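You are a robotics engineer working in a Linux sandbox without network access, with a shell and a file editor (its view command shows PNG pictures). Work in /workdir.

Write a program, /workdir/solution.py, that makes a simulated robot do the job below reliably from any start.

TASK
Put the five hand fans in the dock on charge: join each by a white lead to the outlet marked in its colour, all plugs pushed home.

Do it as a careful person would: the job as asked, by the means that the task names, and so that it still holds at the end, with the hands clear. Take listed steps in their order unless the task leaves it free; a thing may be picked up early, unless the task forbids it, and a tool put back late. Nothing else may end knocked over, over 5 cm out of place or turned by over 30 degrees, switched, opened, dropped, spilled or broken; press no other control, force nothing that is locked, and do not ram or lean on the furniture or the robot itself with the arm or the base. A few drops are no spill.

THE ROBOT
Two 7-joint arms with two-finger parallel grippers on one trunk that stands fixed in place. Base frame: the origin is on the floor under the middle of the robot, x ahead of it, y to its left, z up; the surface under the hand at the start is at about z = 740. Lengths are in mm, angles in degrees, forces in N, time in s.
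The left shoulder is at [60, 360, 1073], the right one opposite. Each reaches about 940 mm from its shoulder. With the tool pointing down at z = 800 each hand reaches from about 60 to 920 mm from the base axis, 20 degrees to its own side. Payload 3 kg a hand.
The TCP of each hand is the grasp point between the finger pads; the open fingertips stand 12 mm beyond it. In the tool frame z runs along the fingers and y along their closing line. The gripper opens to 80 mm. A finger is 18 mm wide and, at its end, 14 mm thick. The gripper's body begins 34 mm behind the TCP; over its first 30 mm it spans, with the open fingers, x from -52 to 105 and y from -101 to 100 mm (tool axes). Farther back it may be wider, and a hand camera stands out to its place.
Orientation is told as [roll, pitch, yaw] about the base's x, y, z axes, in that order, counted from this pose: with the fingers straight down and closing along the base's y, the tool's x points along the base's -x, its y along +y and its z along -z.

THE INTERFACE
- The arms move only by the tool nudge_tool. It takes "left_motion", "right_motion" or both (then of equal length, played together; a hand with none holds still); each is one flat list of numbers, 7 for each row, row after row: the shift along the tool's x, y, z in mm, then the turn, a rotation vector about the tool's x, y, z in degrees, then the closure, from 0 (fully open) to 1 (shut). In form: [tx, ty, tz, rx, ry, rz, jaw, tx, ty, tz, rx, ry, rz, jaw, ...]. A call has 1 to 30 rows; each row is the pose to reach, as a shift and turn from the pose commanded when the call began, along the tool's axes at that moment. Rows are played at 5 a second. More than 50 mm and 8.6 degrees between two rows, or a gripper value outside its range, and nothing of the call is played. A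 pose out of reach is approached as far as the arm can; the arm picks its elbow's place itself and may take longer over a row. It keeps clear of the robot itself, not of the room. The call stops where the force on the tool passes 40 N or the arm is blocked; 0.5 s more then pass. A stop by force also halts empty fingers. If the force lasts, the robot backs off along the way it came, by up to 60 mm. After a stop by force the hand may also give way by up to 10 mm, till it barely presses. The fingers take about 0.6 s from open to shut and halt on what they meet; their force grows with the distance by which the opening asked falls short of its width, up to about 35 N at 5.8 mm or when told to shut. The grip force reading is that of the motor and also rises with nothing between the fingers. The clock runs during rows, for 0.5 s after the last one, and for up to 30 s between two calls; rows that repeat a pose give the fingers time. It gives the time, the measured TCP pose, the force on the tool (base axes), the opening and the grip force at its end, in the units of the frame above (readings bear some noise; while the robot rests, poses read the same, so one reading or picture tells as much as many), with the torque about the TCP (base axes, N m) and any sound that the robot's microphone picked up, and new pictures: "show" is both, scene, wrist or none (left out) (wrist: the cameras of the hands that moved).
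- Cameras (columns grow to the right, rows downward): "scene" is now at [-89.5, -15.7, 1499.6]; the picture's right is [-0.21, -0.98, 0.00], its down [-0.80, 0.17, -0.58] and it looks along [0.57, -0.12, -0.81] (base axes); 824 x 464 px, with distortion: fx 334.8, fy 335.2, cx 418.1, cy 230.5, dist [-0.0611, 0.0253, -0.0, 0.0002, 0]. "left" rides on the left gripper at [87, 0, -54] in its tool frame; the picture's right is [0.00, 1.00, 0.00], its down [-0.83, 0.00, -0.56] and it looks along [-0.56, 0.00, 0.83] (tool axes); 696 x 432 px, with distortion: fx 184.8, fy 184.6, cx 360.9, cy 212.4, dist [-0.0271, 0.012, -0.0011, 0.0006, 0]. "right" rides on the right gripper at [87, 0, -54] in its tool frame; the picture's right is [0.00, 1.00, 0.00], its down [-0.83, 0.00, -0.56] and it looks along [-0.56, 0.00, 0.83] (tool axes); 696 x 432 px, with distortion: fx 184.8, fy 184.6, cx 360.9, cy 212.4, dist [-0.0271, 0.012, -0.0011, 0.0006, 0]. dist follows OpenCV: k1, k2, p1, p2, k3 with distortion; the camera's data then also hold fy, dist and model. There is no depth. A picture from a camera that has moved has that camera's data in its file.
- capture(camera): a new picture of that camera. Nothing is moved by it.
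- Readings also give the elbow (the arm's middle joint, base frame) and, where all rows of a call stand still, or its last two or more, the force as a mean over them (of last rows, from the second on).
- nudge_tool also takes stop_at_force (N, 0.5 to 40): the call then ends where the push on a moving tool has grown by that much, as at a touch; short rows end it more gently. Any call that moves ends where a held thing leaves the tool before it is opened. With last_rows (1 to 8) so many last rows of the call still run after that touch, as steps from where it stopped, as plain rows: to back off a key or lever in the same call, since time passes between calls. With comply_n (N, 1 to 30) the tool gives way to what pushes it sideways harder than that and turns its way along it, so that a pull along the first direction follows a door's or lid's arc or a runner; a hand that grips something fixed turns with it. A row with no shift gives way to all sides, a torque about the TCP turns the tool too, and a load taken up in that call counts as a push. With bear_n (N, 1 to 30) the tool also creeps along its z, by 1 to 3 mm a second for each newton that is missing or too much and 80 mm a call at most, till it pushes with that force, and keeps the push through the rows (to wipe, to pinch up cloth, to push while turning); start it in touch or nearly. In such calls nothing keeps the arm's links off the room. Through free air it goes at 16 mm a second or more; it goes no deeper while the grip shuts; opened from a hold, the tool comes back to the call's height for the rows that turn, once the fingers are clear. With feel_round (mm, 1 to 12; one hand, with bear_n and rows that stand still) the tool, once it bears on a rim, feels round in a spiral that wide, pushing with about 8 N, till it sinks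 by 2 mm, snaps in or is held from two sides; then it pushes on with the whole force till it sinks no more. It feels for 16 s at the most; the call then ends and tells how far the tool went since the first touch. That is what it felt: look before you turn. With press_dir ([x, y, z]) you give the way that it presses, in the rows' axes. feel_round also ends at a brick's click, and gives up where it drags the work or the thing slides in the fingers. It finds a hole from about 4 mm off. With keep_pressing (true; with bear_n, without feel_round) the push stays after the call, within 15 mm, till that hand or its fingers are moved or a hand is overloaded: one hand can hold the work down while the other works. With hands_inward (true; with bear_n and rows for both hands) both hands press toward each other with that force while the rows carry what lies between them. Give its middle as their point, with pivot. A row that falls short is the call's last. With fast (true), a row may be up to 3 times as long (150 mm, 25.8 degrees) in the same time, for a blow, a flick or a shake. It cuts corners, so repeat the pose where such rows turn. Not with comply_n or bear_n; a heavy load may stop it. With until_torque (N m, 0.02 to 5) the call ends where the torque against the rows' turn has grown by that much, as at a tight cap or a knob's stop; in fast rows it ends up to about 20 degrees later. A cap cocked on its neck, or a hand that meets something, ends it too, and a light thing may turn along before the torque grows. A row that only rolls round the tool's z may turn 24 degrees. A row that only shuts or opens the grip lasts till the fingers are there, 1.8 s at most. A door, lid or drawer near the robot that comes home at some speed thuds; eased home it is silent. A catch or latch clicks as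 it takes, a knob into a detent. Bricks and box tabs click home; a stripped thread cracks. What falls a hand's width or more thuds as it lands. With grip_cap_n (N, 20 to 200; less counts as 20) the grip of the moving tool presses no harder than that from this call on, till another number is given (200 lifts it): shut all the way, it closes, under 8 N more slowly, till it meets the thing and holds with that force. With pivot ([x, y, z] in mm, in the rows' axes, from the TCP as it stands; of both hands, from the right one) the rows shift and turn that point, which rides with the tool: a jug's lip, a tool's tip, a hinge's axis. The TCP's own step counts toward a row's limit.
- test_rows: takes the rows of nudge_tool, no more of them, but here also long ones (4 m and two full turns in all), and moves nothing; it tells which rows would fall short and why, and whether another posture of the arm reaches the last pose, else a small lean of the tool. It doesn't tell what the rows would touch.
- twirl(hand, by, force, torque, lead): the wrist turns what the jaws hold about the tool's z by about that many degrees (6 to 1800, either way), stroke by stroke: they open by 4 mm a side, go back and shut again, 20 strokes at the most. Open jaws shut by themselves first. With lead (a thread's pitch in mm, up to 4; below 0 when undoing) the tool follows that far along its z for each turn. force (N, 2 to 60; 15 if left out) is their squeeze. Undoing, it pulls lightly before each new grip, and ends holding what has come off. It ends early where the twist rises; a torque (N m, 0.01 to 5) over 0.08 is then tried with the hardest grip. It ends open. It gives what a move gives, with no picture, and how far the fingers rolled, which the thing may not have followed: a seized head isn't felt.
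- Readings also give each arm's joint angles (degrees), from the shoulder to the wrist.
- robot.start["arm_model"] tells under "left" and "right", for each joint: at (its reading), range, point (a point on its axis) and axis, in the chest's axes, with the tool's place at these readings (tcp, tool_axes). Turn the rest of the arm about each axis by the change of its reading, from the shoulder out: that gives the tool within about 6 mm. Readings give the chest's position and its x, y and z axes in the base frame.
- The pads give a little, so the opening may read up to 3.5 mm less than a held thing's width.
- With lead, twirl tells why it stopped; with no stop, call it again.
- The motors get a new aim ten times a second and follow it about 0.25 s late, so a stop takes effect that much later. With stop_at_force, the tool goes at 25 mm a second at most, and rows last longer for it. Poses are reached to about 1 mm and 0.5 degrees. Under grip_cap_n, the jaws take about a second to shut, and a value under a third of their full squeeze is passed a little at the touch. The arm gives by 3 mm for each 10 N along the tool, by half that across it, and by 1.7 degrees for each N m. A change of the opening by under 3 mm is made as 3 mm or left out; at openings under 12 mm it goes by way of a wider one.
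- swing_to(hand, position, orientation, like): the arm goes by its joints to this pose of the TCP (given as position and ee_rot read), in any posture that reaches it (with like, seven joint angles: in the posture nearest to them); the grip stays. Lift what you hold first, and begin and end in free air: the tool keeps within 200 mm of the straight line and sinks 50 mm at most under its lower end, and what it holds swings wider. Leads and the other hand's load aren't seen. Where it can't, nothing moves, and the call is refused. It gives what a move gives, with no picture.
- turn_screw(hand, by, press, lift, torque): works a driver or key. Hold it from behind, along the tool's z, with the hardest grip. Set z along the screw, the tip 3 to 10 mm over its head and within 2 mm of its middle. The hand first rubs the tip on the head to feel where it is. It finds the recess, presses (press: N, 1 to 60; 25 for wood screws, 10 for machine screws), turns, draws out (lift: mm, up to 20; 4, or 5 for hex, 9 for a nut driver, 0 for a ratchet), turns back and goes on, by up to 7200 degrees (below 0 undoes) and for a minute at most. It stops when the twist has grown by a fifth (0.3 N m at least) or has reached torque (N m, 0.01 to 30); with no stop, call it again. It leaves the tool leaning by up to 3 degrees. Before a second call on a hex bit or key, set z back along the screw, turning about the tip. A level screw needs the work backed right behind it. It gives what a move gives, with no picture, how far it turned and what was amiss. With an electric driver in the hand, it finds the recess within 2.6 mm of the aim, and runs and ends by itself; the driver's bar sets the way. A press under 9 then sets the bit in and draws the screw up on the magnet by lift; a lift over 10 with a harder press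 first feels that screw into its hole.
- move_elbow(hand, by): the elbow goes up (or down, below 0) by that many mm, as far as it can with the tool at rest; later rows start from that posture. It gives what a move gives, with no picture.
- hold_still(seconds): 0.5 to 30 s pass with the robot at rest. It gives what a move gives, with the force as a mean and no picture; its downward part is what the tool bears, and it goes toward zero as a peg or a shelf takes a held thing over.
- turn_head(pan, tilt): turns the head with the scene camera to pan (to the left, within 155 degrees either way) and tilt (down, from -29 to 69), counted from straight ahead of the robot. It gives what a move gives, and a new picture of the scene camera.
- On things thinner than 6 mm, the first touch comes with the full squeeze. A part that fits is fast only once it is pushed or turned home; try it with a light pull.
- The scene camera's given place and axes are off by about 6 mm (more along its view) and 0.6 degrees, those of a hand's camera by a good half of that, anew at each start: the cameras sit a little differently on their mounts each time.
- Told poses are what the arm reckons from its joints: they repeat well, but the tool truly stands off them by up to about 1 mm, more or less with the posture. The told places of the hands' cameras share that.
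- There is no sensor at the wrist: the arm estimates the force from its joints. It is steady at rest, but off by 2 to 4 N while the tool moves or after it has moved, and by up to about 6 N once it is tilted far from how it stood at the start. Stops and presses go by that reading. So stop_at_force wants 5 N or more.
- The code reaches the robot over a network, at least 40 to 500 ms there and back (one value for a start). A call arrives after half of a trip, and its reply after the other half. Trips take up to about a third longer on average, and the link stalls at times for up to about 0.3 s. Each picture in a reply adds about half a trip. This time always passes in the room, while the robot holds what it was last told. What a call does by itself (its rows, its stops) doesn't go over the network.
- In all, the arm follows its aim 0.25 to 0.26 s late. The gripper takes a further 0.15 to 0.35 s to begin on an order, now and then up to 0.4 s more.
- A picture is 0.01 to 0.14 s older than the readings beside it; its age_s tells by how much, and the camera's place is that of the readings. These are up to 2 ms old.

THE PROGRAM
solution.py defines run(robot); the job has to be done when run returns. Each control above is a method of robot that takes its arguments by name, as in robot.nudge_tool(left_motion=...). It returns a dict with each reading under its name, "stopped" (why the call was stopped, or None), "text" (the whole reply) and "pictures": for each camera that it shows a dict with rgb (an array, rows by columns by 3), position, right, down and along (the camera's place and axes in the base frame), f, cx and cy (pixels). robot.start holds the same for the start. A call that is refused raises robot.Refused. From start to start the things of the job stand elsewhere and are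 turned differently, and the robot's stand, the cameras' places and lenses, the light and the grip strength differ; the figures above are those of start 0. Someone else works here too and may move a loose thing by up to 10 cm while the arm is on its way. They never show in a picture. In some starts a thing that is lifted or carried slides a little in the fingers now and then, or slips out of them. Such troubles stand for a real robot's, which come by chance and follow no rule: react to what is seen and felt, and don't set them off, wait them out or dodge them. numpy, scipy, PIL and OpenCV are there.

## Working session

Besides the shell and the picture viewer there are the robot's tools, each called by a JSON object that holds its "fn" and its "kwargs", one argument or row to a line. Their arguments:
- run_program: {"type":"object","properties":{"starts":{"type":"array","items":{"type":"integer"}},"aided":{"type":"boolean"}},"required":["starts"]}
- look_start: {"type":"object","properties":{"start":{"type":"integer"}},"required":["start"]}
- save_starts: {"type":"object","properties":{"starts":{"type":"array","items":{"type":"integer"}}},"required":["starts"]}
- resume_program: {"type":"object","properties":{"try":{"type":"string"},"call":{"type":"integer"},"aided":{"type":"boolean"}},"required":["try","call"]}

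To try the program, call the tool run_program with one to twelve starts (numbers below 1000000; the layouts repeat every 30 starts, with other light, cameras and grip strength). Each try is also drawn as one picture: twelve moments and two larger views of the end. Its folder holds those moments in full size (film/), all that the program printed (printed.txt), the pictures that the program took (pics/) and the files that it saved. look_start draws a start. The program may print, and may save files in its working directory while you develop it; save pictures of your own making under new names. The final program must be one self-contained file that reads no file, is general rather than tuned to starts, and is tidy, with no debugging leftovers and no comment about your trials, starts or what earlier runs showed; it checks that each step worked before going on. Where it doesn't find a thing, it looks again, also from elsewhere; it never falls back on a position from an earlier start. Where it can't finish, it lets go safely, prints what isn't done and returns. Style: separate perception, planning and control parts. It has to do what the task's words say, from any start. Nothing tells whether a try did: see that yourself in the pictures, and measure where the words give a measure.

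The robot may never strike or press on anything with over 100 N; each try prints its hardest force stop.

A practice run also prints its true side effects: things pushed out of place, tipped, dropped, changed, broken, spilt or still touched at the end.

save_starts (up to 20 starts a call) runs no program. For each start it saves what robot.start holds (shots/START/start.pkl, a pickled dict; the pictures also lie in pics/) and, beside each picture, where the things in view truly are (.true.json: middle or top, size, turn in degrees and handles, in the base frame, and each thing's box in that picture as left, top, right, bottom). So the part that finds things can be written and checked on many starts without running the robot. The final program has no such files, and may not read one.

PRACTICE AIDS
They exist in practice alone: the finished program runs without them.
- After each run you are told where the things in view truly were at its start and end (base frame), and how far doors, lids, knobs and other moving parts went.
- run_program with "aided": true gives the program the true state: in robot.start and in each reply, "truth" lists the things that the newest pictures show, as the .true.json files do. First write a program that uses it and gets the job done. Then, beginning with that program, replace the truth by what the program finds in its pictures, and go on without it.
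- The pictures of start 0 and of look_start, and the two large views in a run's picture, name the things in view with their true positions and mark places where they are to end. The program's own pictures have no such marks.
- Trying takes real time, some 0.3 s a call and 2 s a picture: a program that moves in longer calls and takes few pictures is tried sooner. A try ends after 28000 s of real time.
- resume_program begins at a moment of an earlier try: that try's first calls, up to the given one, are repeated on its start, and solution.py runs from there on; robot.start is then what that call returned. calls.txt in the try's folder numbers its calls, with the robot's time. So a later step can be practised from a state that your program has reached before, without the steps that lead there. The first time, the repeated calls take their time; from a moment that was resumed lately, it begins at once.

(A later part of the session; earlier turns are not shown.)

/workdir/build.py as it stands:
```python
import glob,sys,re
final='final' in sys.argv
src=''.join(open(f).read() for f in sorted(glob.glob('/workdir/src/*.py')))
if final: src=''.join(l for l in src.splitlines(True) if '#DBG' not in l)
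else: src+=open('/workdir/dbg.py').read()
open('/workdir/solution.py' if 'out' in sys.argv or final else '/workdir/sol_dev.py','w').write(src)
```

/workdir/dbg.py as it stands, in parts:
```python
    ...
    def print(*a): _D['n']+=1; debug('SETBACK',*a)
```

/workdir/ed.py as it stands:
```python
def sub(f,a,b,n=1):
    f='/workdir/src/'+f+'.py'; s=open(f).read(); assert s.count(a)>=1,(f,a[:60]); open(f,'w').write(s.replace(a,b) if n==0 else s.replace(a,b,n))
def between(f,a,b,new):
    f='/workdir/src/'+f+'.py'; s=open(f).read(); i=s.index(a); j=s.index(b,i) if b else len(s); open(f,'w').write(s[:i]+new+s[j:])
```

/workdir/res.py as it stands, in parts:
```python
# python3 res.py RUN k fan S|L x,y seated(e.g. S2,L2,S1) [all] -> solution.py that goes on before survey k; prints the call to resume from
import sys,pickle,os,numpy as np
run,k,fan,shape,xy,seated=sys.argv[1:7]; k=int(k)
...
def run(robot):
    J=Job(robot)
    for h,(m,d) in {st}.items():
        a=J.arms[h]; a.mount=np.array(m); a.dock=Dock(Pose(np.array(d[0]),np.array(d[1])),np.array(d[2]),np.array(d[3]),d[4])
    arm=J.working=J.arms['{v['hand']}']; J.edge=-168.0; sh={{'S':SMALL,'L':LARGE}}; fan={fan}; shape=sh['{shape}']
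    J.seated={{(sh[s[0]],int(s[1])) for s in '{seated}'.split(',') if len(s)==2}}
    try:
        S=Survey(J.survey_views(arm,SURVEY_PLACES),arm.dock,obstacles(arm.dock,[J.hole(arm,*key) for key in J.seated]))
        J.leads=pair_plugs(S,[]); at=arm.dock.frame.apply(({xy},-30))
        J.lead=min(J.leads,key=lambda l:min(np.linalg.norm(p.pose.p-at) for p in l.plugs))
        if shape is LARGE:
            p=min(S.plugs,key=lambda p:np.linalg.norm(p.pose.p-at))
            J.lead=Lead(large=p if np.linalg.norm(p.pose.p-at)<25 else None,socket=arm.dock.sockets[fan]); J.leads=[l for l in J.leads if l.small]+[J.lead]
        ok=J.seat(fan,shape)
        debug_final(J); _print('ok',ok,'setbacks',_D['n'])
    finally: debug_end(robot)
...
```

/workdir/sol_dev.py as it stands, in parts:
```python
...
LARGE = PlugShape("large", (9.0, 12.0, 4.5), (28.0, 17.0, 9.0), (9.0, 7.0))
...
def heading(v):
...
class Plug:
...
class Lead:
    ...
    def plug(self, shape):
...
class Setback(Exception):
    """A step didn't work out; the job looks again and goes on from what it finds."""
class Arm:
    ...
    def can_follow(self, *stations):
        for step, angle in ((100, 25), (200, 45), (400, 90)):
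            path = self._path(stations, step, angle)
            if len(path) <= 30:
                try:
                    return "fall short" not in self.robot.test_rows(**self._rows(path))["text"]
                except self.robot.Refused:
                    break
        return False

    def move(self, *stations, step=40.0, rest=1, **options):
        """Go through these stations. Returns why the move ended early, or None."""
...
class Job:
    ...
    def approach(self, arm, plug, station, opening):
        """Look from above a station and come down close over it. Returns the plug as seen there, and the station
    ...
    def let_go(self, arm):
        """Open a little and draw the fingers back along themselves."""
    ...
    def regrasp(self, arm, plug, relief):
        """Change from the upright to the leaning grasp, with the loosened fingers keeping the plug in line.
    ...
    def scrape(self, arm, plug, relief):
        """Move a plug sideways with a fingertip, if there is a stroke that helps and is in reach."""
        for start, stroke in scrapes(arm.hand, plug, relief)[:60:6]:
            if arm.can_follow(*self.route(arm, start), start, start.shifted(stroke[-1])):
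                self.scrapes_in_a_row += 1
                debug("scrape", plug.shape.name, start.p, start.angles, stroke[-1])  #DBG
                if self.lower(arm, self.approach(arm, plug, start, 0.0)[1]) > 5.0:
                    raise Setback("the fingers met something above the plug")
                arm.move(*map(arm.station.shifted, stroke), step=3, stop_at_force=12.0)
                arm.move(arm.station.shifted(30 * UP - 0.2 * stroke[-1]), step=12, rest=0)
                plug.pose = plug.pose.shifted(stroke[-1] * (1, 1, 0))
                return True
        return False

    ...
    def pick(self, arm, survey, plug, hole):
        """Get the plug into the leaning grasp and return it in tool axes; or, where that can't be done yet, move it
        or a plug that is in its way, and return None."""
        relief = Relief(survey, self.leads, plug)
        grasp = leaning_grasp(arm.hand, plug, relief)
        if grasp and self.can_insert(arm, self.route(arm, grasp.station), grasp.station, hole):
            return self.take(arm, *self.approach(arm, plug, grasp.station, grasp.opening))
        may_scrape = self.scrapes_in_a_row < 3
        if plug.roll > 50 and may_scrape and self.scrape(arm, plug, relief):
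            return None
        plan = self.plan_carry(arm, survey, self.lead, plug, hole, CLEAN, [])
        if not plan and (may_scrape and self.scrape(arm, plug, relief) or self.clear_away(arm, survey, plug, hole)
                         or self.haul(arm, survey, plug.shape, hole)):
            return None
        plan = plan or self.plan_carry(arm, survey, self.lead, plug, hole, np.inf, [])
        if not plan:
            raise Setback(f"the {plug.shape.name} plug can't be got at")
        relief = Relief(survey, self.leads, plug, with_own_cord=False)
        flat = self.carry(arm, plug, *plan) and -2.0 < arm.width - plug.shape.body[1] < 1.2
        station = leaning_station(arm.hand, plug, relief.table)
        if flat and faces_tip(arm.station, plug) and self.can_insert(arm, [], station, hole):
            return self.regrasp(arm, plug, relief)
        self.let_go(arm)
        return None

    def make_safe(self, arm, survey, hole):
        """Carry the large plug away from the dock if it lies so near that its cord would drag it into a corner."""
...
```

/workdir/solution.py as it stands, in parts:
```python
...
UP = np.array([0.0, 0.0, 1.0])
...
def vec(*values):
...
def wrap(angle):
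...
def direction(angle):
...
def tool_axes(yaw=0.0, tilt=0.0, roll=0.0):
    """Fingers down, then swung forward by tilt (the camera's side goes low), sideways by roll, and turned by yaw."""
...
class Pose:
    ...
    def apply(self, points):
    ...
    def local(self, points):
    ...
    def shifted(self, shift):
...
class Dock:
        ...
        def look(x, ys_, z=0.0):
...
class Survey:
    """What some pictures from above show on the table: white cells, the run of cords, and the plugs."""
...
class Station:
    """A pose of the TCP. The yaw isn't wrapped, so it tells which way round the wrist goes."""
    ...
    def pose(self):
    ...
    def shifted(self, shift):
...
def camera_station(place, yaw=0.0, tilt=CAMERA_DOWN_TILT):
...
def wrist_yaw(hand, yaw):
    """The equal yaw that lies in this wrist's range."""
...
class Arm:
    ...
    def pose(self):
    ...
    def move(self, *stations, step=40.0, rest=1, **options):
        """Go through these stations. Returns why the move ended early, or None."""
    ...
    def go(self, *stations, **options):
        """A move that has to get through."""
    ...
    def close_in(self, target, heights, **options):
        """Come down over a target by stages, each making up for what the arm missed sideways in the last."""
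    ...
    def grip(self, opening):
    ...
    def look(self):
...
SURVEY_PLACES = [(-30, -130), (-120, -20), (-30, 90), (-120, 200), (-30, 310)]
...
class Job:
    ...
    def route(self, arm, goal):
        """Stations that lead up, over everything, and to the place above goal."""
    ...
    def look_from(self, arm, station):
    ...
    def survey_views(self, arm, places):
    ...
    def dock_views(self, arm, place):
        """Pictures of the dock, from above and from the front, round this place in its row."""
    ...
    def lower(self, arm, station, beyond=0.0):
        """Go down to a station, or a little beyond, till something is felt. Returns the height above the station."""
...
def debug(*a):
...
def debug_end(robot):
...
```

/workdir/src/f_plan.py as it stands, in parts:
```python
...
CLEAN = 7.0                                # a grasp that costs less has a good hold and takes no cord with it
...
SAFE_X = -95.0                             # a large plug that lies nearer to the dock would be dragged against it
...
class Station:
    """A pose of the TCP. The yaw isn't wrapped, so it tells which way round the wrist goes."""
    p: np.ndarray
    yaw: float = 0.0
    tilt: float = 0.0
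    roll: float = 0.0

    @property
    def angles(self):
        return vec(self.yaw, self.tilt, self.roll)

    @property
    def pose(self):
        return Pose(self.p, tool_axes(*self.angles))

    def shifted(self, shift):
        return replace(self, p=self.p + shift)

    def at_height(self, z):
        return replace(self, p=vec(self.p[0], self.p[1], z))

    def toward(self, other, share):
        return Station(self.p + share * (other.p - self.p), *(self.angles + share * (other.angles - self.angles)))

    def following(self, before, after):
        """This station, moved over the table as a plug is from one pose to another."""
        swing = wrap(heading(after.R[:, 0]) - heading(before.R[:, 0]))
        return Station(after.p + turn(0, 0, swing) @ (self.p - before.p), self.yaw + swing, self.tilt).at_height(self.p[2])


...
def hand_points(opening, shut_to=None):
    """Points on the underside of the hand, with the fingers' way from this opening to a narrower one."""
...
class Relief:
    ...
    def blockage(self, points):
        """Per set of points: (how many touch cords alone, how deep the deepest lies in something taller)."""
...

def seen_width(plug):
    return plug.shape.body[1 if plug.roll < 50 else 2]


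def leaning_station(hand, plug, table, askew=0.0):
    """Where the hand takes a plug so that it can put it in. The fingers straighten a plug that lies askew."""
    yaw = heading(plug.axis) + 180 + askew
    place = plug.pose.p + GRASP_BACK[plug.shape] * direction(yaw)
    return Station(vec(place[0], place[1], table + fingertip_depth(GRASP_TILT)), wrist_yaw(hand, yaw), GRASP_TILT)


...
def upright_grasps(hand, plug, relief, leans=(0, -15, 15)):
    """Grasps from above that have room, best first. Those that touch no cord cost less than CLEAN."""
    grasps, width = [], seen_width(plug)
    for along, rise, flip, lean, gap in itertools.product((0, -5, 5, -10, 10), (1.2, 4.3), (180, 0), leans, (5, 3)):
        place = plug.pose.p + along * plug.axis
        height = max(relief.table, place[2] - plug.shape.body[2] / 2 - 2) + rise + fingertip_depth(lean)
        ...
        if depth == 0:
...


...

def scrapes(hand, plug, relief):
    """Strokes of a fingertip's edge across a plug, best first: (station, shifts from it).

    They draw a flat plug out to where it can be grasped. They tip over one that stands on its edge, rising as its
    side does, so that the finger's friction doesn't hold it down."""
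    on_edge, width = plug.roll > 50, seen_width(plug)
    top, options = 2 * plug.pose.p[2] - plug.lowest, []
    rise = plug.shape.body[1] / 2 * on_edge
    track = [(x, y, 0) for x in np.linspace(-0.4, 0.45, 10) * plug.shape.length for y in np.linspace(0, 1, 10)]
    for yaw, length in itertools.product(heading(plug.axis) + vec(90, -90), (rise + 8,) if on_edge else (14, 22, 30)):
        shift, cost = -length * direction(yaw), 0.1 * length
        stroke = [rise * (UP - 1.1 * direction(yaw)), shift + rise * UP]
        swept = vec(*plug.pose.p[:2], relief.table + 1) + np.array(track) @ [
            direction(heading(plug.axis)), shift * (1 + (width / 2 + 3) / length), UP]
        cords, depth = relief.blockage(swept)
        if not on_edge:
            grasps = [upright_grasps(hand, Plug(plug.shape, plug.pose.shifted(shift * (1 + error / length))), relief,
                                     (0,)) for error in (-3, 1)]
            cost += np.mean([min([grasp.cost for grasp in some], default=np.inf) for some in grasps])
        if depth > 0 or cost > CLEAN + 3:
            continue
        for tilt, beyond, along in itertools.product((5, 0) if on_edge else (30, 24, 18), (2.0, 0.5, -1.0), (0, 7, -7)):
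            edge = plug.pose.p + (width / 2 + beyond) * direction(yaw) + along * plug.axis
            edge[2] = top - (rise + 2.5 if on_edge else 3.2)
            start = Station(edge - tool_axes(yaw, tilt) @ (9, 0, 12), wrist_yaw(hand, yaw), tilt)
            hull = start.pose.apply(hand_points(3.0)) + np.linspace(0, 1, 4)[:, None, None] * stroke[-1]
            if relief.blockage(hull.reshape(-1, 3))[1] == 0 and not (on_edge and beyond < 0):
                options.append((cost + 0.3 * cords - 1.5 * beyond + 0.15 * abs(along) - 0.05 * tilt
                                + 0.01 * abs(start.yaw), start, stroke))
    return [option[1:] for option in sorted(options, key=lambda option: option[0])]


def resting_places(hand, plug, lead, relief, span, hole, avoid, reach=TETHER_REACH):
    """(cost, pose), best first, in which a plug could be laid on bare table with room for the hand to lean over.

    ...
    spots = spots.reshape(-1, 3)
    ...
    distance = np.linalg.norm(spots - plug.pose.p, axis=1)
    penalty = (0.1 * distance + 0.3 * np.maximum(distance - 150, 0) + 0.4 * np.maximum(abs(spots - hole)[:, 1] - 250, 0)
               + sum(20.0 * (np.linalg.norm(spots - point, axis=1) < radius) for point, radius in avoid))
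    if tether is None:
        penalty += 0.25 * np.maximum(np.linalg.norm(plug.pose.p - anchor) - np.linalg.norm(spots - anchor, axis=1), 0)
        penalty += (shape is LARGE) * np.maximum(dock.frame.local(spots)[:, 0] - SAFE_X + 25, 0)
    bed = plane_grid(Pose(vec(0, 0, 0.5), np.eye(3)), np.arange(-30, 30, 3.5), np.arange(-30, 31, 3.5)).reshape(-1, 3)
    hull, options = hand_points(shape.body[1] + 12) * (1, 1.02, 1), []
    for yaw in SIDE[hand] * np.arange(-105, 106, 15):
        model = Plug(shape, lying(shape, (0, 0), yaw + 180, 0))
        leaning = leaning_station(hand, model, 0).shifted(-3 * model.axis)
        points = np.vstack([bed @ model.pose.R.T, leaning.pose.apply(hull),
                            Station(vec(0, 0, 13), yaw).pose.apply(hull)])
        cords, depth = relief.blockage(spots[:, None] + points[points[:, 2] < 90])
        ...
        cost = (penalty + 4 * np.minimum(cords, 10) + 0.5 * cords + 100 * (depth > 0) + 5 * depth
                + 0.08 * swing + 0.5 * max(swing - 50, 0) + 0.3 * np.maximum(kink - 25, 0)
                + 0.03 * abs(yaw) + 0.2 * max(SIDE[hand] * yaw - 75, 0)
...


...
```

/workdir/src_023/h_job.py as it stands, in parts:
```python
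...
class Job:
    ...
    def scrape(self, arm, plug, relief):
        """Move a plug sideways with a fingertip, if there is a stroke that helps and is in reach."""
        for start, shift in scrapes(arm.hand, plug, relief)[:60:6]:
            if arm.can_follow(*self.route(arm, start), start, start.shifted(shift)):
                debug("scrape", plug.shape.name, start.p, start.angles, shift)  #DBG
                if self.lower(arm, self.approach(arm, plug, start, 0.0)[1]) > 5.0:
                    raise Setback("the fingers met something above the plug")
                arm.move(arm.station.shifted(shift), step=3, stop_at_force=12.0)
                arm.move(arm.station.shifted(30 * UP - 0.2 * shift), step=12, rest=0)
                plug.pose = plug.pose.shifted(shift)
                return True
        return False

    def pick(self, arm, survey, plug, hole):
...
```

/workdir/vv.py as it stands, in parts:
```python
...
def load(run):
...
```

```bash
cd /workdir; cat > x1.py <<'E'
import sys,os
os.system('python3 res.py 024_start9 17 1 L -60,195 S1')
s=open('solution.py').read(); i=s.index("        S=Survey(J.survey_views(arm,SURVEY_PLACES),arm.dock,obstacles")
s=s[:i]+'''
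        def truth(near):
            v=arm.look(); T=[x for x in v.truth if x['name']=='large plug']
            x=min(T,key=lambda x:np.linalg.norm(x['centre']-near)); return np.array(x['centre']),x
        c=vec(461,135,748); arm.opening=0.0
        J.look_from(arm,camera_station(c+(0,0,150)))
        c,x=truth(c); debug(x)
        for kind,sgn in %s:
            yaw=171-90*sgn+(0 if sgn>0 else 0); yaw=wrist_yaw('left',yaw); d=direction(yaw)
            def st(off,z,tilt=0): return Station(vec(*(c+off*d)[:2],740+z)-tool_axes(yaw,tilt)@(9,0,12),yaw,tilt)
            if kind=='slow':
                a=st(6.5,7); arm.go(*J.route(arm,a),a.shifted(30*UP)); a=arm.close_in(a,(15,0))
                for k in range(1,7):
                    arm.move(a.shifted(-2.5*k*d+min(1.8*k,7)*UP),step=0.4); debug(kind,sgn,k,arm.pose.p-a.p,truth(c)[0]-c)
            if kind=='fast':
                a=st(32,12); arm.go(*J.route(arm,a),a.shifted(30*UP)); a=arm.close_in(a,(15,0))
                arm.move(a.shifted(-48*d),step=49)
            if kind=='top':
                a=st(-7,17.5); arm.go(*J.route(arm,a),a.shifted(30*UP)); a=arm.close_in(a,(15,3))
                J.lower(arm,a,3); b=arm.station
                for k in range(1,6):
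                    arm.move(b.shifted(-3*k*d+vec(0,0,[0,.8,.8,.3,-1,-3][k])),step=0.8,stop_at_force=10); debug(kind,sgn,k,arm.pose.p-a.p,truth(c)[0]-c,arm.force)
            arm.move(arm.station.shifted(40*UP)); arm.move(arm.station,rest=6); c2,x=truth(c); debug('RESULT',kind,sgn,c2-c,c2); c=c2
            if c[2]<746: break
    finally: debug_end(robot)
''' % sys.argv[1]
open('solution.py','w').write(s)
E
python3 x1.py "[('slow',1),('slow',-1),('top',1),('top',-1),('fast',1),('fast',-1)]"
```

```text
call ['325', '560.7', 's', 'nudge_tool']
```

{"fn": "resume_program", "kwargs": {
  "try": "024_start9",
  "call": 325,
  "aided": true
}}

```text
start 9: the program ran to its end; ended at 688 s after 92 calls; force stops 0; side effects: none; picture: runs/027_start9/film.png
truly, at the start (base frame, mm): white lead middle [500.0, 242.0, 743.0]; large plug middle [479.0, 133.0, 744.0], turned 179.0 degrees; small plug middle [517.0, 133.0, 744.0], turned -179.0 degrees; white lead middle [452.0, 257.0, 742.0]; large plug middle [392.0, 164.0, 744.0], turned 157.0 degrees; small plug middle [427.0, 149.0, 744.0], turned 159.0 degrees; white lead middle [409.0, -111.0, 742.0]; large plug middle [416.0, 0.0, 744.0], turned -14.0 degrees; small plug middle [453.0, -9.0, 744.0], turned -14.0 degrees; white lead middle [458.0, -322.0, 742.0]; large plug middle [444.0, -212.0, 744.0], turned -3.0 degrees; small plug middle [482.0, -214.0, 744.0], turned -3.0 degrees; white lead middle [426.0, -411.0, 743.0]; large plug middle [409.0, -301.0, 744.0], turned -1.0 degrees; small plug middle [447.0, -302.0, 744.0], turned -2.0 degrees; orange hand fan middle [647.0, -280.0, 769.0], turned -90.0 degrees
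truly, at the end (base frame, mm): white lead middle [616.0, 100.0, 784.0]; large plug middle [462.0, 114.0, 748.0], turned -114.0 degrees; small plug middle [638.0, 50.0, 794.0], turned 90.0 degrees; white lead middle [452.0, 257.0, 742.0]; large plug middle [392.0, 164.0, 744.0], turned 157.0 degrees; small plug middle [427.0, 149.0, 744.0], turned 159.0 degrees; white lead middle [427.0, -23.0, 742.0]; large plug middle [398.0, 103.0, 744.0], turned 13.0 degrees; small plug middle [483.0, 61.0, 744.0], turned -2.0 degrees; white lead middle [458.0, -322.0, 742.0]; large plug middle [444.0, -212.0, 744.0], turned -3.0 degrees; small plug middle [482.0, -214.0, 744.0], turned -3.0 degrees; white lead middle [426.0, -411.0, 743.0]; large plug middle [409.0, -301.0, 744.0], turned -1.0 degrees; small plug middle [447.0, -302.0, 744.0], turned -2.0 degrees; blue hand fan middle [647.0, 50.0, 769.0], turned -90.0 degrees
```

```bash
cd /workdir; cut -c1-330 runs/027_start9/log.txt | head -60
```

```text
[563] {'name': 'large plug', 'centre': [461.0, 135.0, 748.0], 'size': [17.0, 9.0, 46.0], 'yaw': -112.0, 'tilt': 90, 'foot_top_z': [740.0, 757.0]}
[572] slow 1 1 [-0.1 -3.   1.4] [ 0. -1.  0.]
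[574] slow 1 2 [-0.9 -4.5  3.6] [ 0. -3.  0.]
[577] slow 1 3 [-0.9 -8.2  4.6] [ 0. -6.  0.]
[579] slow 1 4 [-1.1 -9.8  6.7] [-1. -8.  0.]
[582] slow 1 5 [ -2.  -12.1   6.7] [ -1. -10.   0.]
[584] slow 1 6 [ -2.1 -14.9   6.8] [ -1. -13.   0.]
[587] RESULT slow 1 [ -1. -13.   0.] [460. 122. 748.]
[599] slow -1 1 [0.4 2.  1.5] [0. 0. 0.]
[602] slow -1 2 [0.9 4.8 3.6] [0. 3. 1.]
[604] slow -1 3 [0.7 6.6 4.7] [1. 5. 2.]
[607] slow -1 4 [1.6 9.8 6.5] [1. 7. 2.]
[609] slow -1 5 [ 1.8 11.8  6.8] [1. 9. 1.]
[612] slow -1 6 [ 2.1 14.1  6.7] [ 1. 10.  1.]
[615] RESULT slow -1 [1. 2. 0.] [461. 124. 748.]
[626] down 0.2 [ 0.6 -0.3  0.7]
[627] top 1 1 [-0.4 -2.   1.2] [ 0. -2.  1.] [0.3 1.1 1.7]
[629] top 1 2 [-0.8 -5.8  2.4] [-1. -4.  1.] [-1.1  1.   4. ]
[631] top 1 3 [-1.4 -9.   2.5] [-1. -5.  2.] [-1.2  0.8  4.6]
[633] top 1 4 [ -1.9 -12.9   2. ] [-1. -7.  1.] [-2.5 -0.5  6.9]
[634] top 1 5 [ -2.5 -16.6   0.6] [-1. -9.  1.] [-3.9 -3.5  8.5]
[638] RESULT top 1 [-1. -1.  0.] [460. 123. 748.]
[649] down 0.3 [ 0.7 -0.3  0.6]
[650] top -1 1 [0.7 2.5 1.2] [0. 1. 1.] [ 0.  -0.4  1.1]
[652] top -1 2 [1.  5.3 2.2] [1. 3. 1.] [-1.7 -1.   3.3]
[654] top -1 3 [1.5 8.3 2.2] [1. 4. 1.] [-0.7 -1.1  5.2]
[656] top -1 4 [ 1.8 10.8  2.3] [1. 5. 2.] [-4.   0.7  9.3]
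[658] top -1 5 [ 2.2 15.   1.5] [1. 8. 1.] [-3.6  3.4 11.3]
[661] RESULT top -1 [0. 0. 0.] [460. 123. 748.]
[674] RESULT fast 1 [  2. -34.   0.] [462.  89. 748.]
[688] RESULT fast -1 [ 0. 25.  0.] [462. 114. 748.]
```

```bash
cd /workdir
cat > d16.py <<'E'
# roll of the tethered large plug against its bearing from the socket
import re,sys,glob,pickle,numpy as np
for r in sorted(sum([glob.glob(f'runs/{a}_*') for a in sys.argv[1:]],[])):
    D=pickle.load(open(r+'/dbg.pkl','rb')); fan=None; last=None; out=[]
    for l in open(r+'/log.txt'):
        m=re.search(r'FAN (\d)',l)
        if m: fan=int(m[1]); last=None
        m=re.search(r'survey (\d+)',l)
        if m: k=int(m[1])
        m=re.search(r'\*\[- (-?\d+),(-?\d+)',l)
        if m and fan is not None:
            xy=np.array([int(m[1]),int(m[2])]); s=D['surveys'][k]; p=s['dock'][0]+np.append(xy,-30)
            T=[x for v in s['views'] for x in D['views'][v]['truth'] if x['name']=='large plug']
            x=min(T,key=lambda x:np.linalg.norm(x['centre']-p))
            if np.linalg.norm(x['centre']-p)>12 or (last is not None and np.linalg.norm(xy-last)<25): continue
            last=xy; d=xy-(117,220-110*fan)
            out.append(f"f{fan}:az{np.degrees(np.arctan2(d[1],-d[0])):.0f},d{np.linalg.norm(d):.0f}{'' if x['centre'][2]<745.5 else ' **z%d'%(x['centre'][2]-740)}")
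    print(r[5:],' | '.join(out))
E
python3 d16.py 023 024
```

```text
023_start1 f2:az30,d233 **z8 | f1:az16,d172 | f3:az-11,d211 | f0:az6,d189 | f4:az-10,d206
023_start3 f2:az20,d225 **z8 | f1:az26,d165 | f1:az5,d257 | f3:az-32,d173 | f0:az-8,d190 | f4:az5,d193
023_start7 f2:az1,d243 **z7 | f1:az26,d176 | f3:az-45,d236 | f0:az-12,d191 | f4:az7,d201
024_start0 f2:az29,d232 **z8 | f2:az28,d280 | f1:az35,d181
024_start12 f2:az0,d210 **z9 | f2:az0,d254 | f1:az16,d240 | f3:az-11,d192 | f0:az-32,d118 **z10 | f4:az-6,d205
024_start15 f1:az26,d235 | f3:az10,d256 | f4:az16,d195
024_start2 f2:az25,d272 **z7 | f1:az36,d183 | f3:az-11,d227 | f0:az-3,d192
024_start4 f2:az22,d231 **z8 | f2:az25,d279 | f1:az6,d182 | f3:az-8,d202 | f0:az4,d192 | f4:az3,d137
024_start5 f2:az2,d206 | f1:az11,d135 | f3:az-8,d211 | f0:az-17,d197 | f0:az-14,d229 | f4:az11,d148 | f4:az-6,d190
024_start6 f2:az15,d221 **z8 | f2:az19,d269 | f1:az7,d149 | f3:az-5,d170 | f3:az-10,d230 | f4:az3,d202
024_start8 f1:az18,d203 | f3:az-22,d213 | f0:az6,d201
024_start9 f1:az26,d196 **z8 | f1:az16,d184 **z8 | f3:az-12,d200
```

```bash
cd /workdir; cat vv.py | head -40; ls runs/027_start9/ runs/027_start9/film | head -30
```

```text
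# vv.py run cols scale crop ids... : montage of logged views
from dev import *
def load(run):
    return pickle.load(open(glob.glob(f'runs/{run}*/dbg.pkl')[0],'rb'))
def view_of(D,i):
    e=D['views'][i]; p=dict(e['pic']); p['rgb']=cv2.imdecode(p['rgb'],1); v=View(p,e['mount'],Pose(*e['tool']),e['opening']); v.no=i; v.truth=e['truth']; return v
def survey_of(D,k):
    e=D['surveys'][k]; d=e['dock']; return Survey([view_of(D,i) for i in e['views']],Dock(Pose(d[0],d[1]),d[2],d[3],d[4]))
if __name__=='__main__':
    D=load(sys.argv[1]); cols=int(sys.argv[2]); sc=float(sys.argv[3]); crop=sys.argv[4]; ims=[]
    for i in map(int,sys.argv[5:]):
        v=view_of(D,i); x0,y0,x1,y1=(0,0,696,390) if crop=='-' else map(int,crop.split(','))
        im=cv2.resize(v.rgb[y0:y1,x0:x1],None,fx=sc,fy=sc,interpolation=cv2.INTER_CUBIC if sc>1 else cv2.INTER_AREA).clip(0,255).astype(np.uint8)
        for tag,no,name,p,R,s in D['plugs']:
            if no==i:
                sh=LARGE if name=='large' else SMALL; P,_,_=silhouette(v,sh,Pose(p,R))
                for q in v.project(Pose(p,R).apply(P)): cv2.circle(im,np.rint((q-[x0,y0]+.5)*sc-.5).astype(int).tolist(),int(sc>2),(255,0,0),-1)
        cv2.putText(im,str(i),(3,16),0,.6,(255,0,0),2); ims.append(im)
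    ims+=[ims[0]*0]*(-len(ims)%cols); save('v/m.png',np.vstack([np.hstack(ims[i:i+cols]) for i in range(0,len(ims),cols)]))
runs/027_start9/:
calls.txt
dbg.pkl
film
film.png
log.txt
pics
printed.txt
solution.py

runs/027_start9/film:
00_559s.png
01_559s.png
02_592s.png
03_592s.png
04_592s.png
05_623s.png
06_623s.png
07_658s.png
08_658s.png
09_658s.png
10_688s.png
11_688s.png
```

```bash
cd /workdir; sed -i "s/' \*\*z%d'%(x\['centre'\]\[2\]-740)/' **%s'%[int(z-740) for z in x['foot_top_z']]/" d16.py; python3 d16.py 023 024 | grep -o "^0[0-9a-z_]*\|f.:[^|]*\*\*[^|]*" | tr '\n' ' '; python3 vv.py 024_start9 3 1.3 150,0,560,330 111 119 120
```

```text
023_start1 f2:az30,d233 **[-2, 17]  023_start3 f2:az20,d225 **[-2, 18]  023_start7 f2:az1,d243 **[-2, 16]  024_start0 f2:az29,d232 **[-2, 18]  024_start12 f2:az0,d210 **[-3, 21]  f0:az-32,d118 **[-3, 23]  024_start15 024_start2 f2:az25,d272 **[-2, 15]  024_start4 f2:az22,d231 **[-2, 17]  024_start5 024_start6 f2:az15,d221 **[-3, 19]  024_start8 024_start9 f1:az26,d196 **[0, 17]  f1:az16,d184 **[0, 17]  
```

View /workdir/v/m.png

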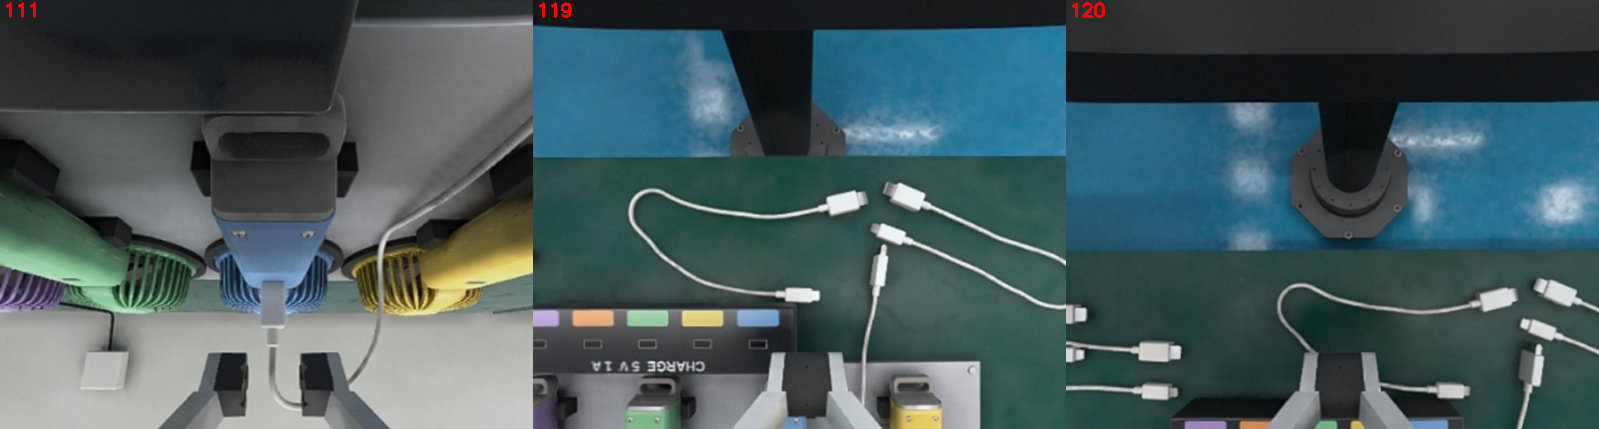

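```bash
cd /workdir; python3 - <<'E'
s=open('x1.py').read()
s=s.replace("            arm.move(arm.station.shifted(40*UP)); arm.move","""            if kind=='arc':
                a=st(-5,17); arm.go(*J.route(arm,a),a.shifted(30*UP)); a=arm.close_in(a,(15,3))
                for al in (62,80,98,116,134,152,160):
                    r=19.2-0.8; x=-4.5+19.2*np.cos(np.radians(al))-4.5; z=max(19.2*np.sin(np.radians(al)),9)-17-0.8
                    arm.move(a.shifted(x*d+z*UP),step=2,stop_at_force=15); debug(kind,sgn,al,arm.pose.p-a.p,truth(c)[0]-c,arm.force)
            arm.move(arm.station.shifted(40*UP),step=4); arm.move""")
open('x1.py','w').write(s)
E
python3 x1.py "[('arc',1),('arc',-1),('arc',1)]"
```

```text
call ['325', '560.7', 's', 'nudge_tool']
```

{"fn": "resume_program", "kwargs": {
  "try": "024_start9",
  "call": 325,
  "aided": true
}}

```text
start 9: the program ran to its end; ended at 636 s after 65 calls; force stops 0; side effects: none; picture: runs/028_start9/film.png
truly, at the start (base frame, mm): white lead middle [500.0, 242.0, 743.0]; large plug middle [479.0, 133.0, 744.0], turned 179.0 degrees; small plug middle [517.0, 133.0, 744.0], turned -179.0 degrees; white lead middle [452.0, 257.0, 742.0]; large plug middle [392.0, 164.0, 744.0], turned 157.0 degrees; small plug middle [427.0, 149.0, 744.0], turned 159.0 degrees; white lead middle [409.0, -111.0, 742.0]; large plug middle [416.0, 0.0, 744.0], turned -14.0 degrees; small plug middle [453.0, -9.0, 744.0], turned -14.0 degrees; white lead middle [458.0, -322.0, 742.0]; large plug middle [444.0, -212.0, 744.0], turned -3.0 degrees; small plug middle [482.0, -214.0, 744.0], turned -3.0 degrees; white lead middle [426.0, -411.0, 743.0]; large plug middle [409.0, -301.0, 744.0], turned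 -1.0 degrees; small plug middle [447.0, -302.0, 744.0], turned -2.0 degrees; orange hand fan middle [647.0, -280.0, 769.0], turned -90.0 degrees
truly, at the end (base frame, mm): white lead middle [617.0, 109.0, 784.0]; large plug middle [462.0, 139.0, 748.0], turned -123.0 degrees; small plug middle [638.0, 50.0, 794.0], turned 90.0 degrees; white lead middle [452.0, 257.0, 742.0]; large plug middle [392.0, 164.0, 744.0], turned 157.0 degrees; small plug middle [427.0, 149.0, 744.0], turned 159.0 degrees; white lead middle [427.0, -23.0, 742.0]; large plug middle [398.0, 103.0, 744.0], turned 13.0 degrees; small plug middle [483.0, 61.0, 744.0], turned -2.0 degrees; white lead middle [458.0, -322.0, 742.0]; large plug middle [444.0, -212.0, 744.0], turned -3.0 degrees; small plug middle [482.0, -214.0, 744.0], turned -3.0 degrees; white lead middle [426.0, -411.0, 743.0]; large plug middle [409.0, -301.0, 744.0], turned -1.0 degrees; small plug middle [447.0, -302.0, 744.0], turned -2.0 degrees; yellow hand fan middle [647.0, 160.0, 769.0], turned -90.0 degrees
```

```bash
cd /workdir; cut -c1-200 runs/028_start9/log.txt | head -60
```

```text
[563] {'name': 'large plug', 'centre': [461.0, 135.0, 748.0], 'size': [17.0, 9.0, 46.0], 'yaw': -112.0, 'tilt': 90, 'foot_top_z': [740.0, 757.0]}
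[570] arc 1 62 [ 0.3 -0.1  0.7] [0. 0. 0.] [-0.1  0.2  4.3]
[572] arc 1 80 [-0.3 -5.2  2.5] [-1. -3.  1.] [2.2 1.1 4.5]
[574] arc 1 98 [ -1.3 -12.4   2.7] [-1. -6.  1.] [-1.2  0.7  4.7]
[576] arc 1 116 [ -2.2 -17.3   1.1] [-2. -9.  1.] [ 0.5 -1.6  3.8]
[577] arc 1 134 [ -3.4 -21.9  -4.3] [-2. -6. -2.] [ 0.4 -0.6  1.6]
[579] arc 1 152 [ -3.2 -24.7  -7.1] [-2. -7. -3.] [1.9 1.9 6.4]
[580] arc 1 160 [ -3.4 -26.2  -6.6] [-2. -8. -2.] [0.7 1.2 7. ]
[585] RESULT arc 1 [-1.  5.  0.] [460. 140. 748.]
[596] arc -1 62 [ 0.4 -0.2  0.8] [1. 0. 0.] [-1.8 -0.1  4.8]
[598] arc -1 80 [0.8 5.2 2.8] [1. 3. 1.] [-0.5 -1.5  3.6]
[599] arc -1 98 [ 1.6 11.9  2.8] [2. 6. 1.] [0.  1.1 5.2]
[601] arc -1 116 [ 2.9 18.1  0.1] [3. 9. 0.] [-0.5  2.2  3.1]
[603] arc -1 134 [ 3.6 22.3 -4.3] [ 2.  7. -2.] [0.9 0.7 0.1]
[604] arc -1 152 [ 3.6 24.7 -7.3] [ 3.  8. -4.] [-0.7 -0.7  4.3]
[606] arc -1 160 [ 4.3 25.4 -7.2] [ 3.  9. -4.] [-2.1 -1.4  5.7]
[610] RESULT arc -1 [ 2. -3.  0.] [462. 137. 748.]
[621] arc 1 62 [0.3 0.6 0.9] [0. 0. 0.] [ 1.1 -0.3  2.6]
[623] arc 1 80 [-0.4 -5.5  2.6] [ 0. -4.  1.] [1.7 0.9 1.5]
[625] arc 1 98 [ -1.9 -12.1   2.9] [-1. -7.  1.] [-0.3  0.1  3.9]
[626] arc 1 116 [ -2.5 -17.9   1.1] [ -1. -10.   0.] [-1.6 -1.2  4. ]
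[628] arc 1 134 [ -3.6 -21.8  -4. ] [ 0. -8. -2.] [-0.2  1.   0.5]
[630] arc 1 152 [ -3.5 -24.9  -7.2] [  0. -10.  -4.] [-2.2  1.9  5.5]
[631] arc 1 160 [ -3.6 -26.1  -7.2] [ -1. -11.  -4.] [-0.1  3.   6.1]
[636] RESULT arc 1 [0. 2. 0.] [462. 139. 748.]
```

```bash
cd /workdir; cat > x2.py <<'E'
import sys,os
os.system('python3 res.py 024_start9 17 1 L -60,195 S1')
s=open('solution.py').read(); i=s.index("        S=Survey(J.survey_views(arm,SURVEY_PLACES),arm.dock,obstacles")
s=s[:i]+'''
        def truth(near):
            v=arm.look(); T=[x for x in v.truth if x['name']=='large plug']
            x=min(T,key=lambda x:np.linalg.norm(x['centre']-near)); return np.array(x['centre']),x
        c=vec(461,135,748); arm.opening=0.0; F=arm.dock.frame; yaw=-9
        debug('views',[v.no for v in J.dock_views(arm,F.apply((0,150,0)))])
        for x,y,yaw2 in %s:
            a=Station(vec(c[0],c[1],754.5),yaw); arm.opening=26.0
            arm.go(*J.route(arm,a),a.shifted(30*UP)); a=arm.close_in(a,(15,0)); debug('grip',arm.grip(0.0))
            b=Station(vec(*F.apply((x,y,0))[:2],755.5),yaw2)
            arm.go(a.shifted(35*UP),b.shifted(35*UP),b,step=12,stop_at_force=10); arm.grip(34.0); arm.move(b.shifted(60*UP),step=10); arm.move(arm.station,rest=6)
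            c,t=truth(b.p); debug('RESULT',x,y,F.local(c),t); yaw=yaw2
            arm.opening=0.0; debug('views',[v.no for v in J.dock_views(arm,F.apply((0,110,0)))])
            if t['foot_top_z'][1]<752: break
            c,t=truth(b.p); yaw=wrap(t['yaw']+90+180)
    finally: debug_end(robot)
''' % sys.argv[1]
open('solution.py','w').write(s)
E
python3 x2.py "[(-148,100,0),(-148,30,0),(-100,-50,30)]"
```

```text
call ['325', '560.7', 's', 'nudge_tool']
```

{"fn": "resume_program", "kwargs": {
  "try": "024_start9",
  "call": 325,
  "aided": true
}}

```text
start 9: the program ran to its end; ended at 658 s after 69 calls; force stops 0; side effects: none; picture: runs/029_start9/film.png
truly, at the start (base frame, mm): white lead middle [500.0, 242.0, 743.0]; large plug middle [479.0, 133.0, 744.0], turned 179.0 degrees; small plug middle [517.0, 133.0, 744.0], turned -179.0 degrees; white lead middle [452.0, 257.0, 742.0]; large plug middle [392.0, 164.0, 744.0], turned 157.0 degrees; small plug middle [427.0, 149.0, 744.0], turned 159.0 degrees; white lead middle [409.0, -111.0, 742.0]; large plug middle [416.0, 0.0, 744.0], turned -14.0 degrees; small plug middle [453.0, -9.0, 744.0], turned -14.0 degrees; white lead middle [458.0, -322.0, 742.0]; large plug middle [444.0, -212.0, 744.0], turned -3.0 degrees; small plug middle [482.0, -214.0, 744.0], turned -3.0 degrees; white lead middle [426.0, -411.0, 743.0]; large plug middle [409.0, -301.0, 744.0], turned -1.0 degrees; small plug middle [447.0, -302.0, 744.0], turned -2.0 degrees; orange hand fan middle [647.0, -280.0, 769.0], turned -90.0 degrees
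truly, at the end (base frame, mm): white lead middle [532.0, 27.0, 784.0]; large plug middle [420.0, -106.0, 745.0], turned 148.0 degrees; small plug middle [638.0, 50.0, 794.0], turned 91.0 degrees; white lead middle [452.0, 257.0, 742.0]; large plug middle [392.0, 164.0, 744.0], turned 157.0 degrees; small plug middle [427.0, 149.0, 744.0], turned 159.0 degrees; white lead middle [422.0, -17.0, 742.0]; large plug middle [398.0, 106.0, 744.0], turned 12.0 degrees; small plug middle [485.0, 67.0, 744.0], turned -9.0 degrees; white lead middle [458.0, -322.0, 742.0]; large plug middle [444.0, -212.0, 744.0], turned -3.0 degrees; small plug middle [482.0, -214.0, 744.0], turned -3.0 degrees; white lead middle [426.0, -411.0, 743.0]; large plug middle [409.0, -301.0, 744.0], turned -1.0 degrees; small plug middle [447.0, -302.0, 744.0], turned -2.0 degrees; yellow hand fan middle [647.0, 160.0, 769.0], turned -90.0 degrees
```

```bash
cd /workdir; cut -c1-250 runs/029_start9/log.txt | head -30
```

```text
[571] views [0, 1, 2, 3, 4]
[577] grip 8.4
[591] RESULT -148 100 [-148.1  100.2  -25.5] {'name': 'large plug', 'centre': [372.0, 40.0, 748.0], 'size': [17.0, 9.0, 46.0], 'yaw': 108.0, 'tilt': 90, 'foot_top_z': [740.0, 757.0]}
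[601] views [6, 7, 8, 9, 10]
[608] grip 8.4
[620] RESULT -148 30 [-135.7   32.3  -27.5] {'name': 'large plug', 'centre': [384.0, -28.0, 746.0], 'size': [17.0, 9.0, 46.0], 'yaw': 131.0, 'tilt': 90, 'foot_top_z': [740.0, 752.0]}
[629] views [13, 14, 15, 16, 17]
[636] grip 16.1
[648] RESULT -100 -50 [-99.3 -45.5 -28.5] {'name': 'large plug', 'centre': [420.0, -106.0, 745.0], 'size': [17.0, 9.0, 46.0], 'yaw': 148.0, 'tilt': 89, 'foot_top_z': [740.0, 750.0]}
[658] views [20, 21, 22, 23, 24]
```

```bash
cd /workdir; python3 vv.py 029_start9 3 0.75 - 0 2 4 6 8 10 13 15 17 20 22 24
```

```text
(no output)
```

View /workdir/v/m.png

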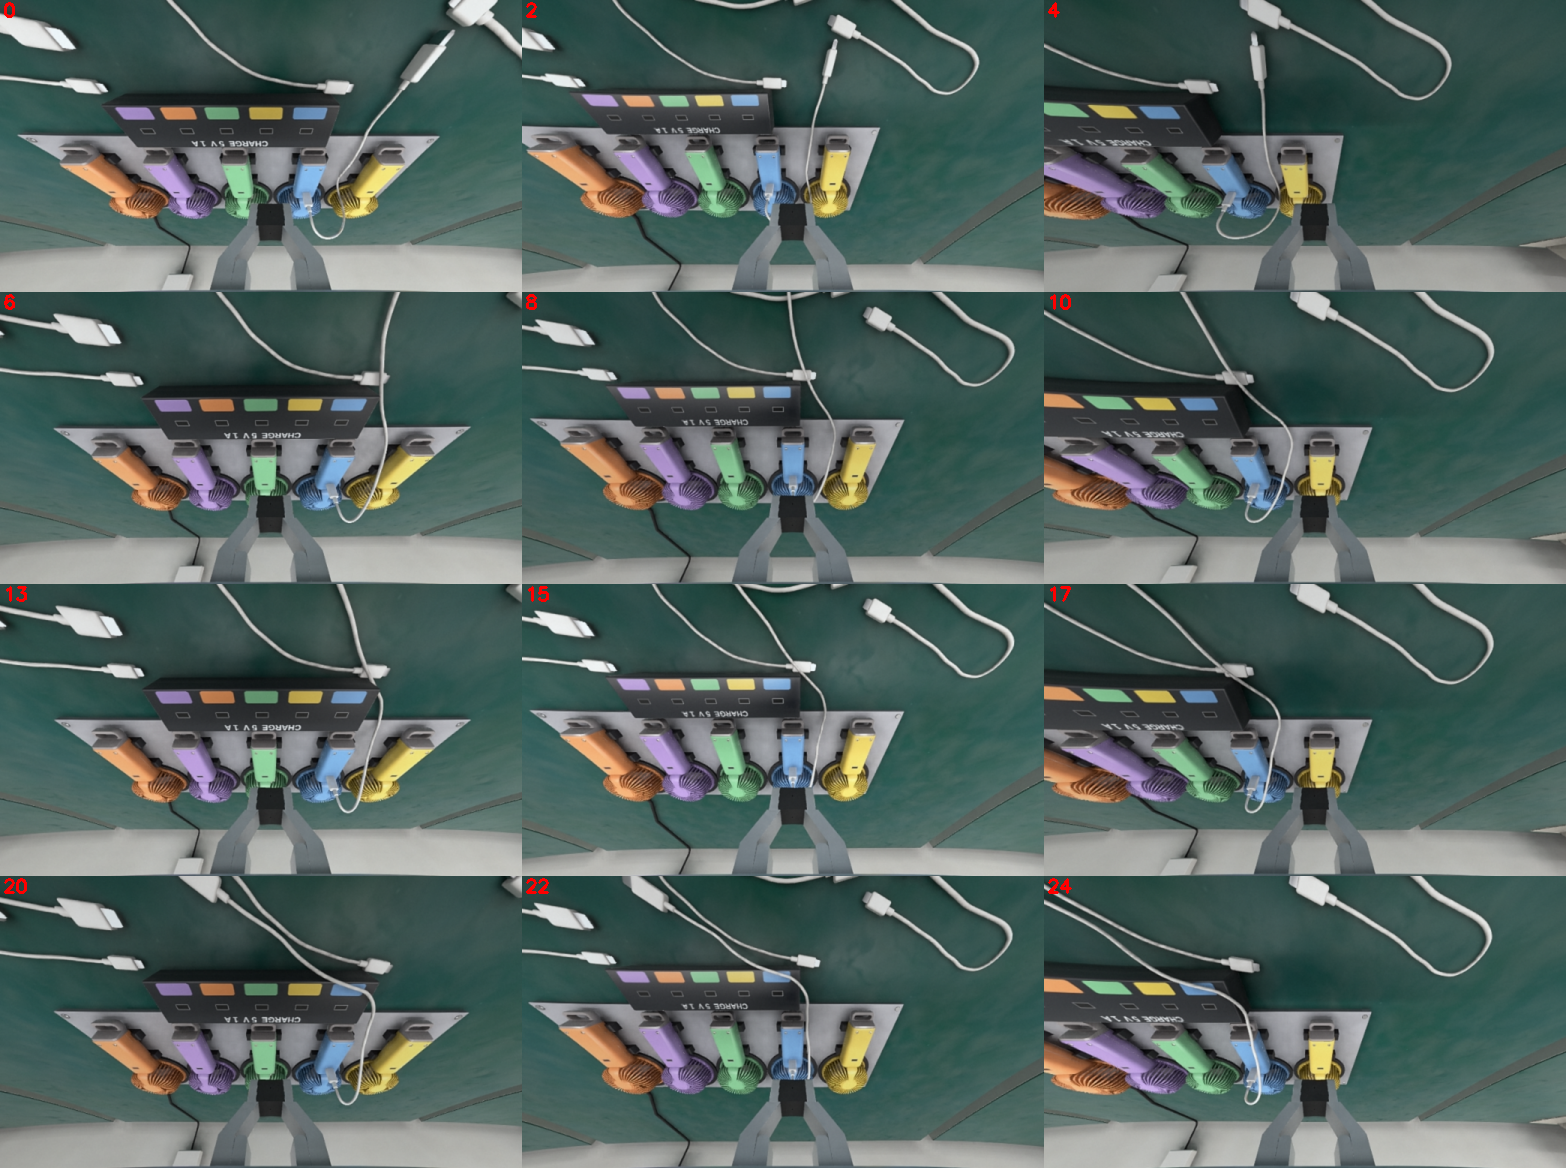

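```bash
cd /workdir; cat > /tmp/e.py <<'E'
import sys; sys.path.insert(0,'/workdir')
from ed import *
between('f_plan','def scrapes(hand','def resting_places','''def scrapes(hand, plug, relief):
    """Strokes of a fingertip's edge that draw a flat plug out to where it can be grasped, best first.

    Each is (station, shift)."""
    width, top, options = plug.shape.body[1], 2 * plug.pose.p[2] - plug.lowest, []
    track = [(x, y, 0) for x in np.linspace(-0.4, 0.45, 10) * plug.shape.length for y in np.linspace(0, 1, 10)]
    for yaw, length in itertools.product(heading(plug.axis) + vec(90, -90), (14, 22, 30)):
        shift = -length * direction(yaw)
        swept = vec(*plug.pose.p[:2], relief.table + 1) + np.array(track) @ [
            direction(heading(plug.axis)), shift * (1 + (width / 2 + 3) / length), UP]
        cords, depth = relief.blockage(swept)
        grasps = [upright_grasps(hand, Plug(plug.shape, plug.pose.shifted(shift * (1 + error / length))), relief, (0,))
                  for error in (-3, 1)]
        cost = 0.1 * length + np.mean([min([grasp.cost for grasp in some], default=np.inf) for some in grasps])
        if depth > 0 or cost > CLEAN + 3:
            continue
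        for tilt, beyond, along in itertools.product((30, 24, 18), (2.0, 0.5, -1.0), (0, 7, -7)):
            edge = plug.pose.p + (width / 2 + beyond) * direction(yaw) + along * plug.axis
            edge[2] = top - 3.2
            start = Station(edge - tool_axes(yaw, tilt) @ (9, 0, 12), wrist_yaw(hand, yaw), tilt)
            hull = start.pose.apply(hand_points(3.0)) + np.linspace(0, 1, 4)[:, None, None] * shift
            if relief.blockage(hull.reshape(-1, 3))[1] == 0:
                options.append((cost + 0.3 * cords - 1.5 * beyond + 0.15 * abs(along) - 0.05 * tilt
                                + 0.01 * abs(start.yaw), start, shift))
    return [option[1:] for option in sorted(options, key=lambda option: option[0])]


def bearing(dock, socket, points):
    """The direction from a socket to these points: 0 toward the table's front, more than 0 to the left."""
    local = dock.frame.local(points) - dock.frame.local(socket)
    return np.degrees(np.arctan2(local[..., 1], -local[..., 0]))


''')
between('f_plan','    penalty = (0.1 * distance','    bed = plane_grid','''    penalty = (0.1 * distance + 0.3 * np.maximum(distance - 150, 0) + 0.4 * np.maximum(abs(spots - hole)[:, 1] - 250, 0)
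               + sum(20.0 * (np.linalg.norm(spots - point, axis=1) < radius) for point, radius in avoid))
    if tether is None:
        penalty += 0.25 * np.maximum(np.linalg.norm(plug.pose.p - anchor) - np.linalg.norm(spots - anchor, axis=1), 0)
        penalty += (shape is LARGE) * np.maximum(dock.frame.local(spots)[:, 0] - SAFE_X + 25, 0)
        penalty += 30 * plug.on_edge * (distance < 60)
    elif plug.on_edge:      # an arch of cord that leans to one side twists it; drawn taut to the other side, it doesn't
        wanted = -np.copysign(25, bearing(dock, tether, plug.pose.p))
        penalty += 3 * abs(bearing(dock, tether, spots) - wanted) + reach - np.linalg.norm(spots - tether, axis=1)
    else:
        penalty += 0.6 * np.maximum(abs(bearing(dock, tether, spots)) - 20, 0)
''')
sub('f_plan','+ 0.08 * swing + 0.5 * max(swing - 50, 0)','+ 0.08 * swing + 0.5 * max(swing - 50, 0) * (not plug.on_edge)')
sub('f_plan','(not plug.on_edge) + 0.3 * np.maximum(kink - 25, 0)\n                + 0.03','(not plug.on_edge)\n                + 0.3 * np.maximum(kink - 25, 0) + 0.03')
between('f_plan','def seen_width','def leaning_station','')
sub('f_plan','grasps, width = [], seen_width(plug)','grasps, width = [], plug.shape.body[2 if plug.on_edge else 1]')
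sub('d_plug','''    @property
    def pitch(self):''','''    @property
    def on_edge(self):
        return self.roll > 50

    @property
    def pitch(self):''')
between('h_job','        for start, stroke in scrapes','        return False\n\n    def cord_of','''        for start, shift in scrapes(arm.hand, plug, relief)[:60:6]:
            if arm.can_follow(*self.route(arm, start), start, start.shifted(shift)):
                self.scrapes_in_a_row += 1
                debug("scrape", plug.shape.name, start.p, start.angles, shift)  #DBG
                if self.lower(arm, self.approach(arm, plug, start, 0.0)[1]) > 5.0:
                    raise Setback("the fingers met something above the plug")
                arm.move(arm.station.shifted(shift), step=3, stop_at_force=12.0)
                arm.move(arm.station.shifted(30 * UP - 0.2 * shift), step=12, rest=0)
                plug.pose = plug.pose.shifted(shift)
                return True
''')
sub('h_job','''        may_scrape = self.scrapes_in_a_row < 3
        if plug.roll > 50 and may_scrape and self.scrape(arm, plug, relief):
            return None
''','''        may_scrape = self.scrapes_in_a_row < 3 and not plug.on_edge
''')
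sub('h_job','''            return self.regrasp(arm, plug, relief)
        self.let_go(arm)
        return None''','''            return self.regrasp(arm, plug, relief)
        if arm.width < plug.shape.body[2] + 0.5:
            raise Setback(f"the {plug.shape.name} plug stood on its edge")
        self.let_go(arm)
        return None''')
E
python3 /tmp/e.py; python3 build.py; grep -n "seen_width" src/*; sed -n '/^def resting_places/,/^def insertion_station/p' src/f_plan.py | awk 'length>120'; python3 res.py 024_start9 17 1 L -60,195 S1
```

```text
call ['325', '560.7', 's', 'nudge_tool']
```

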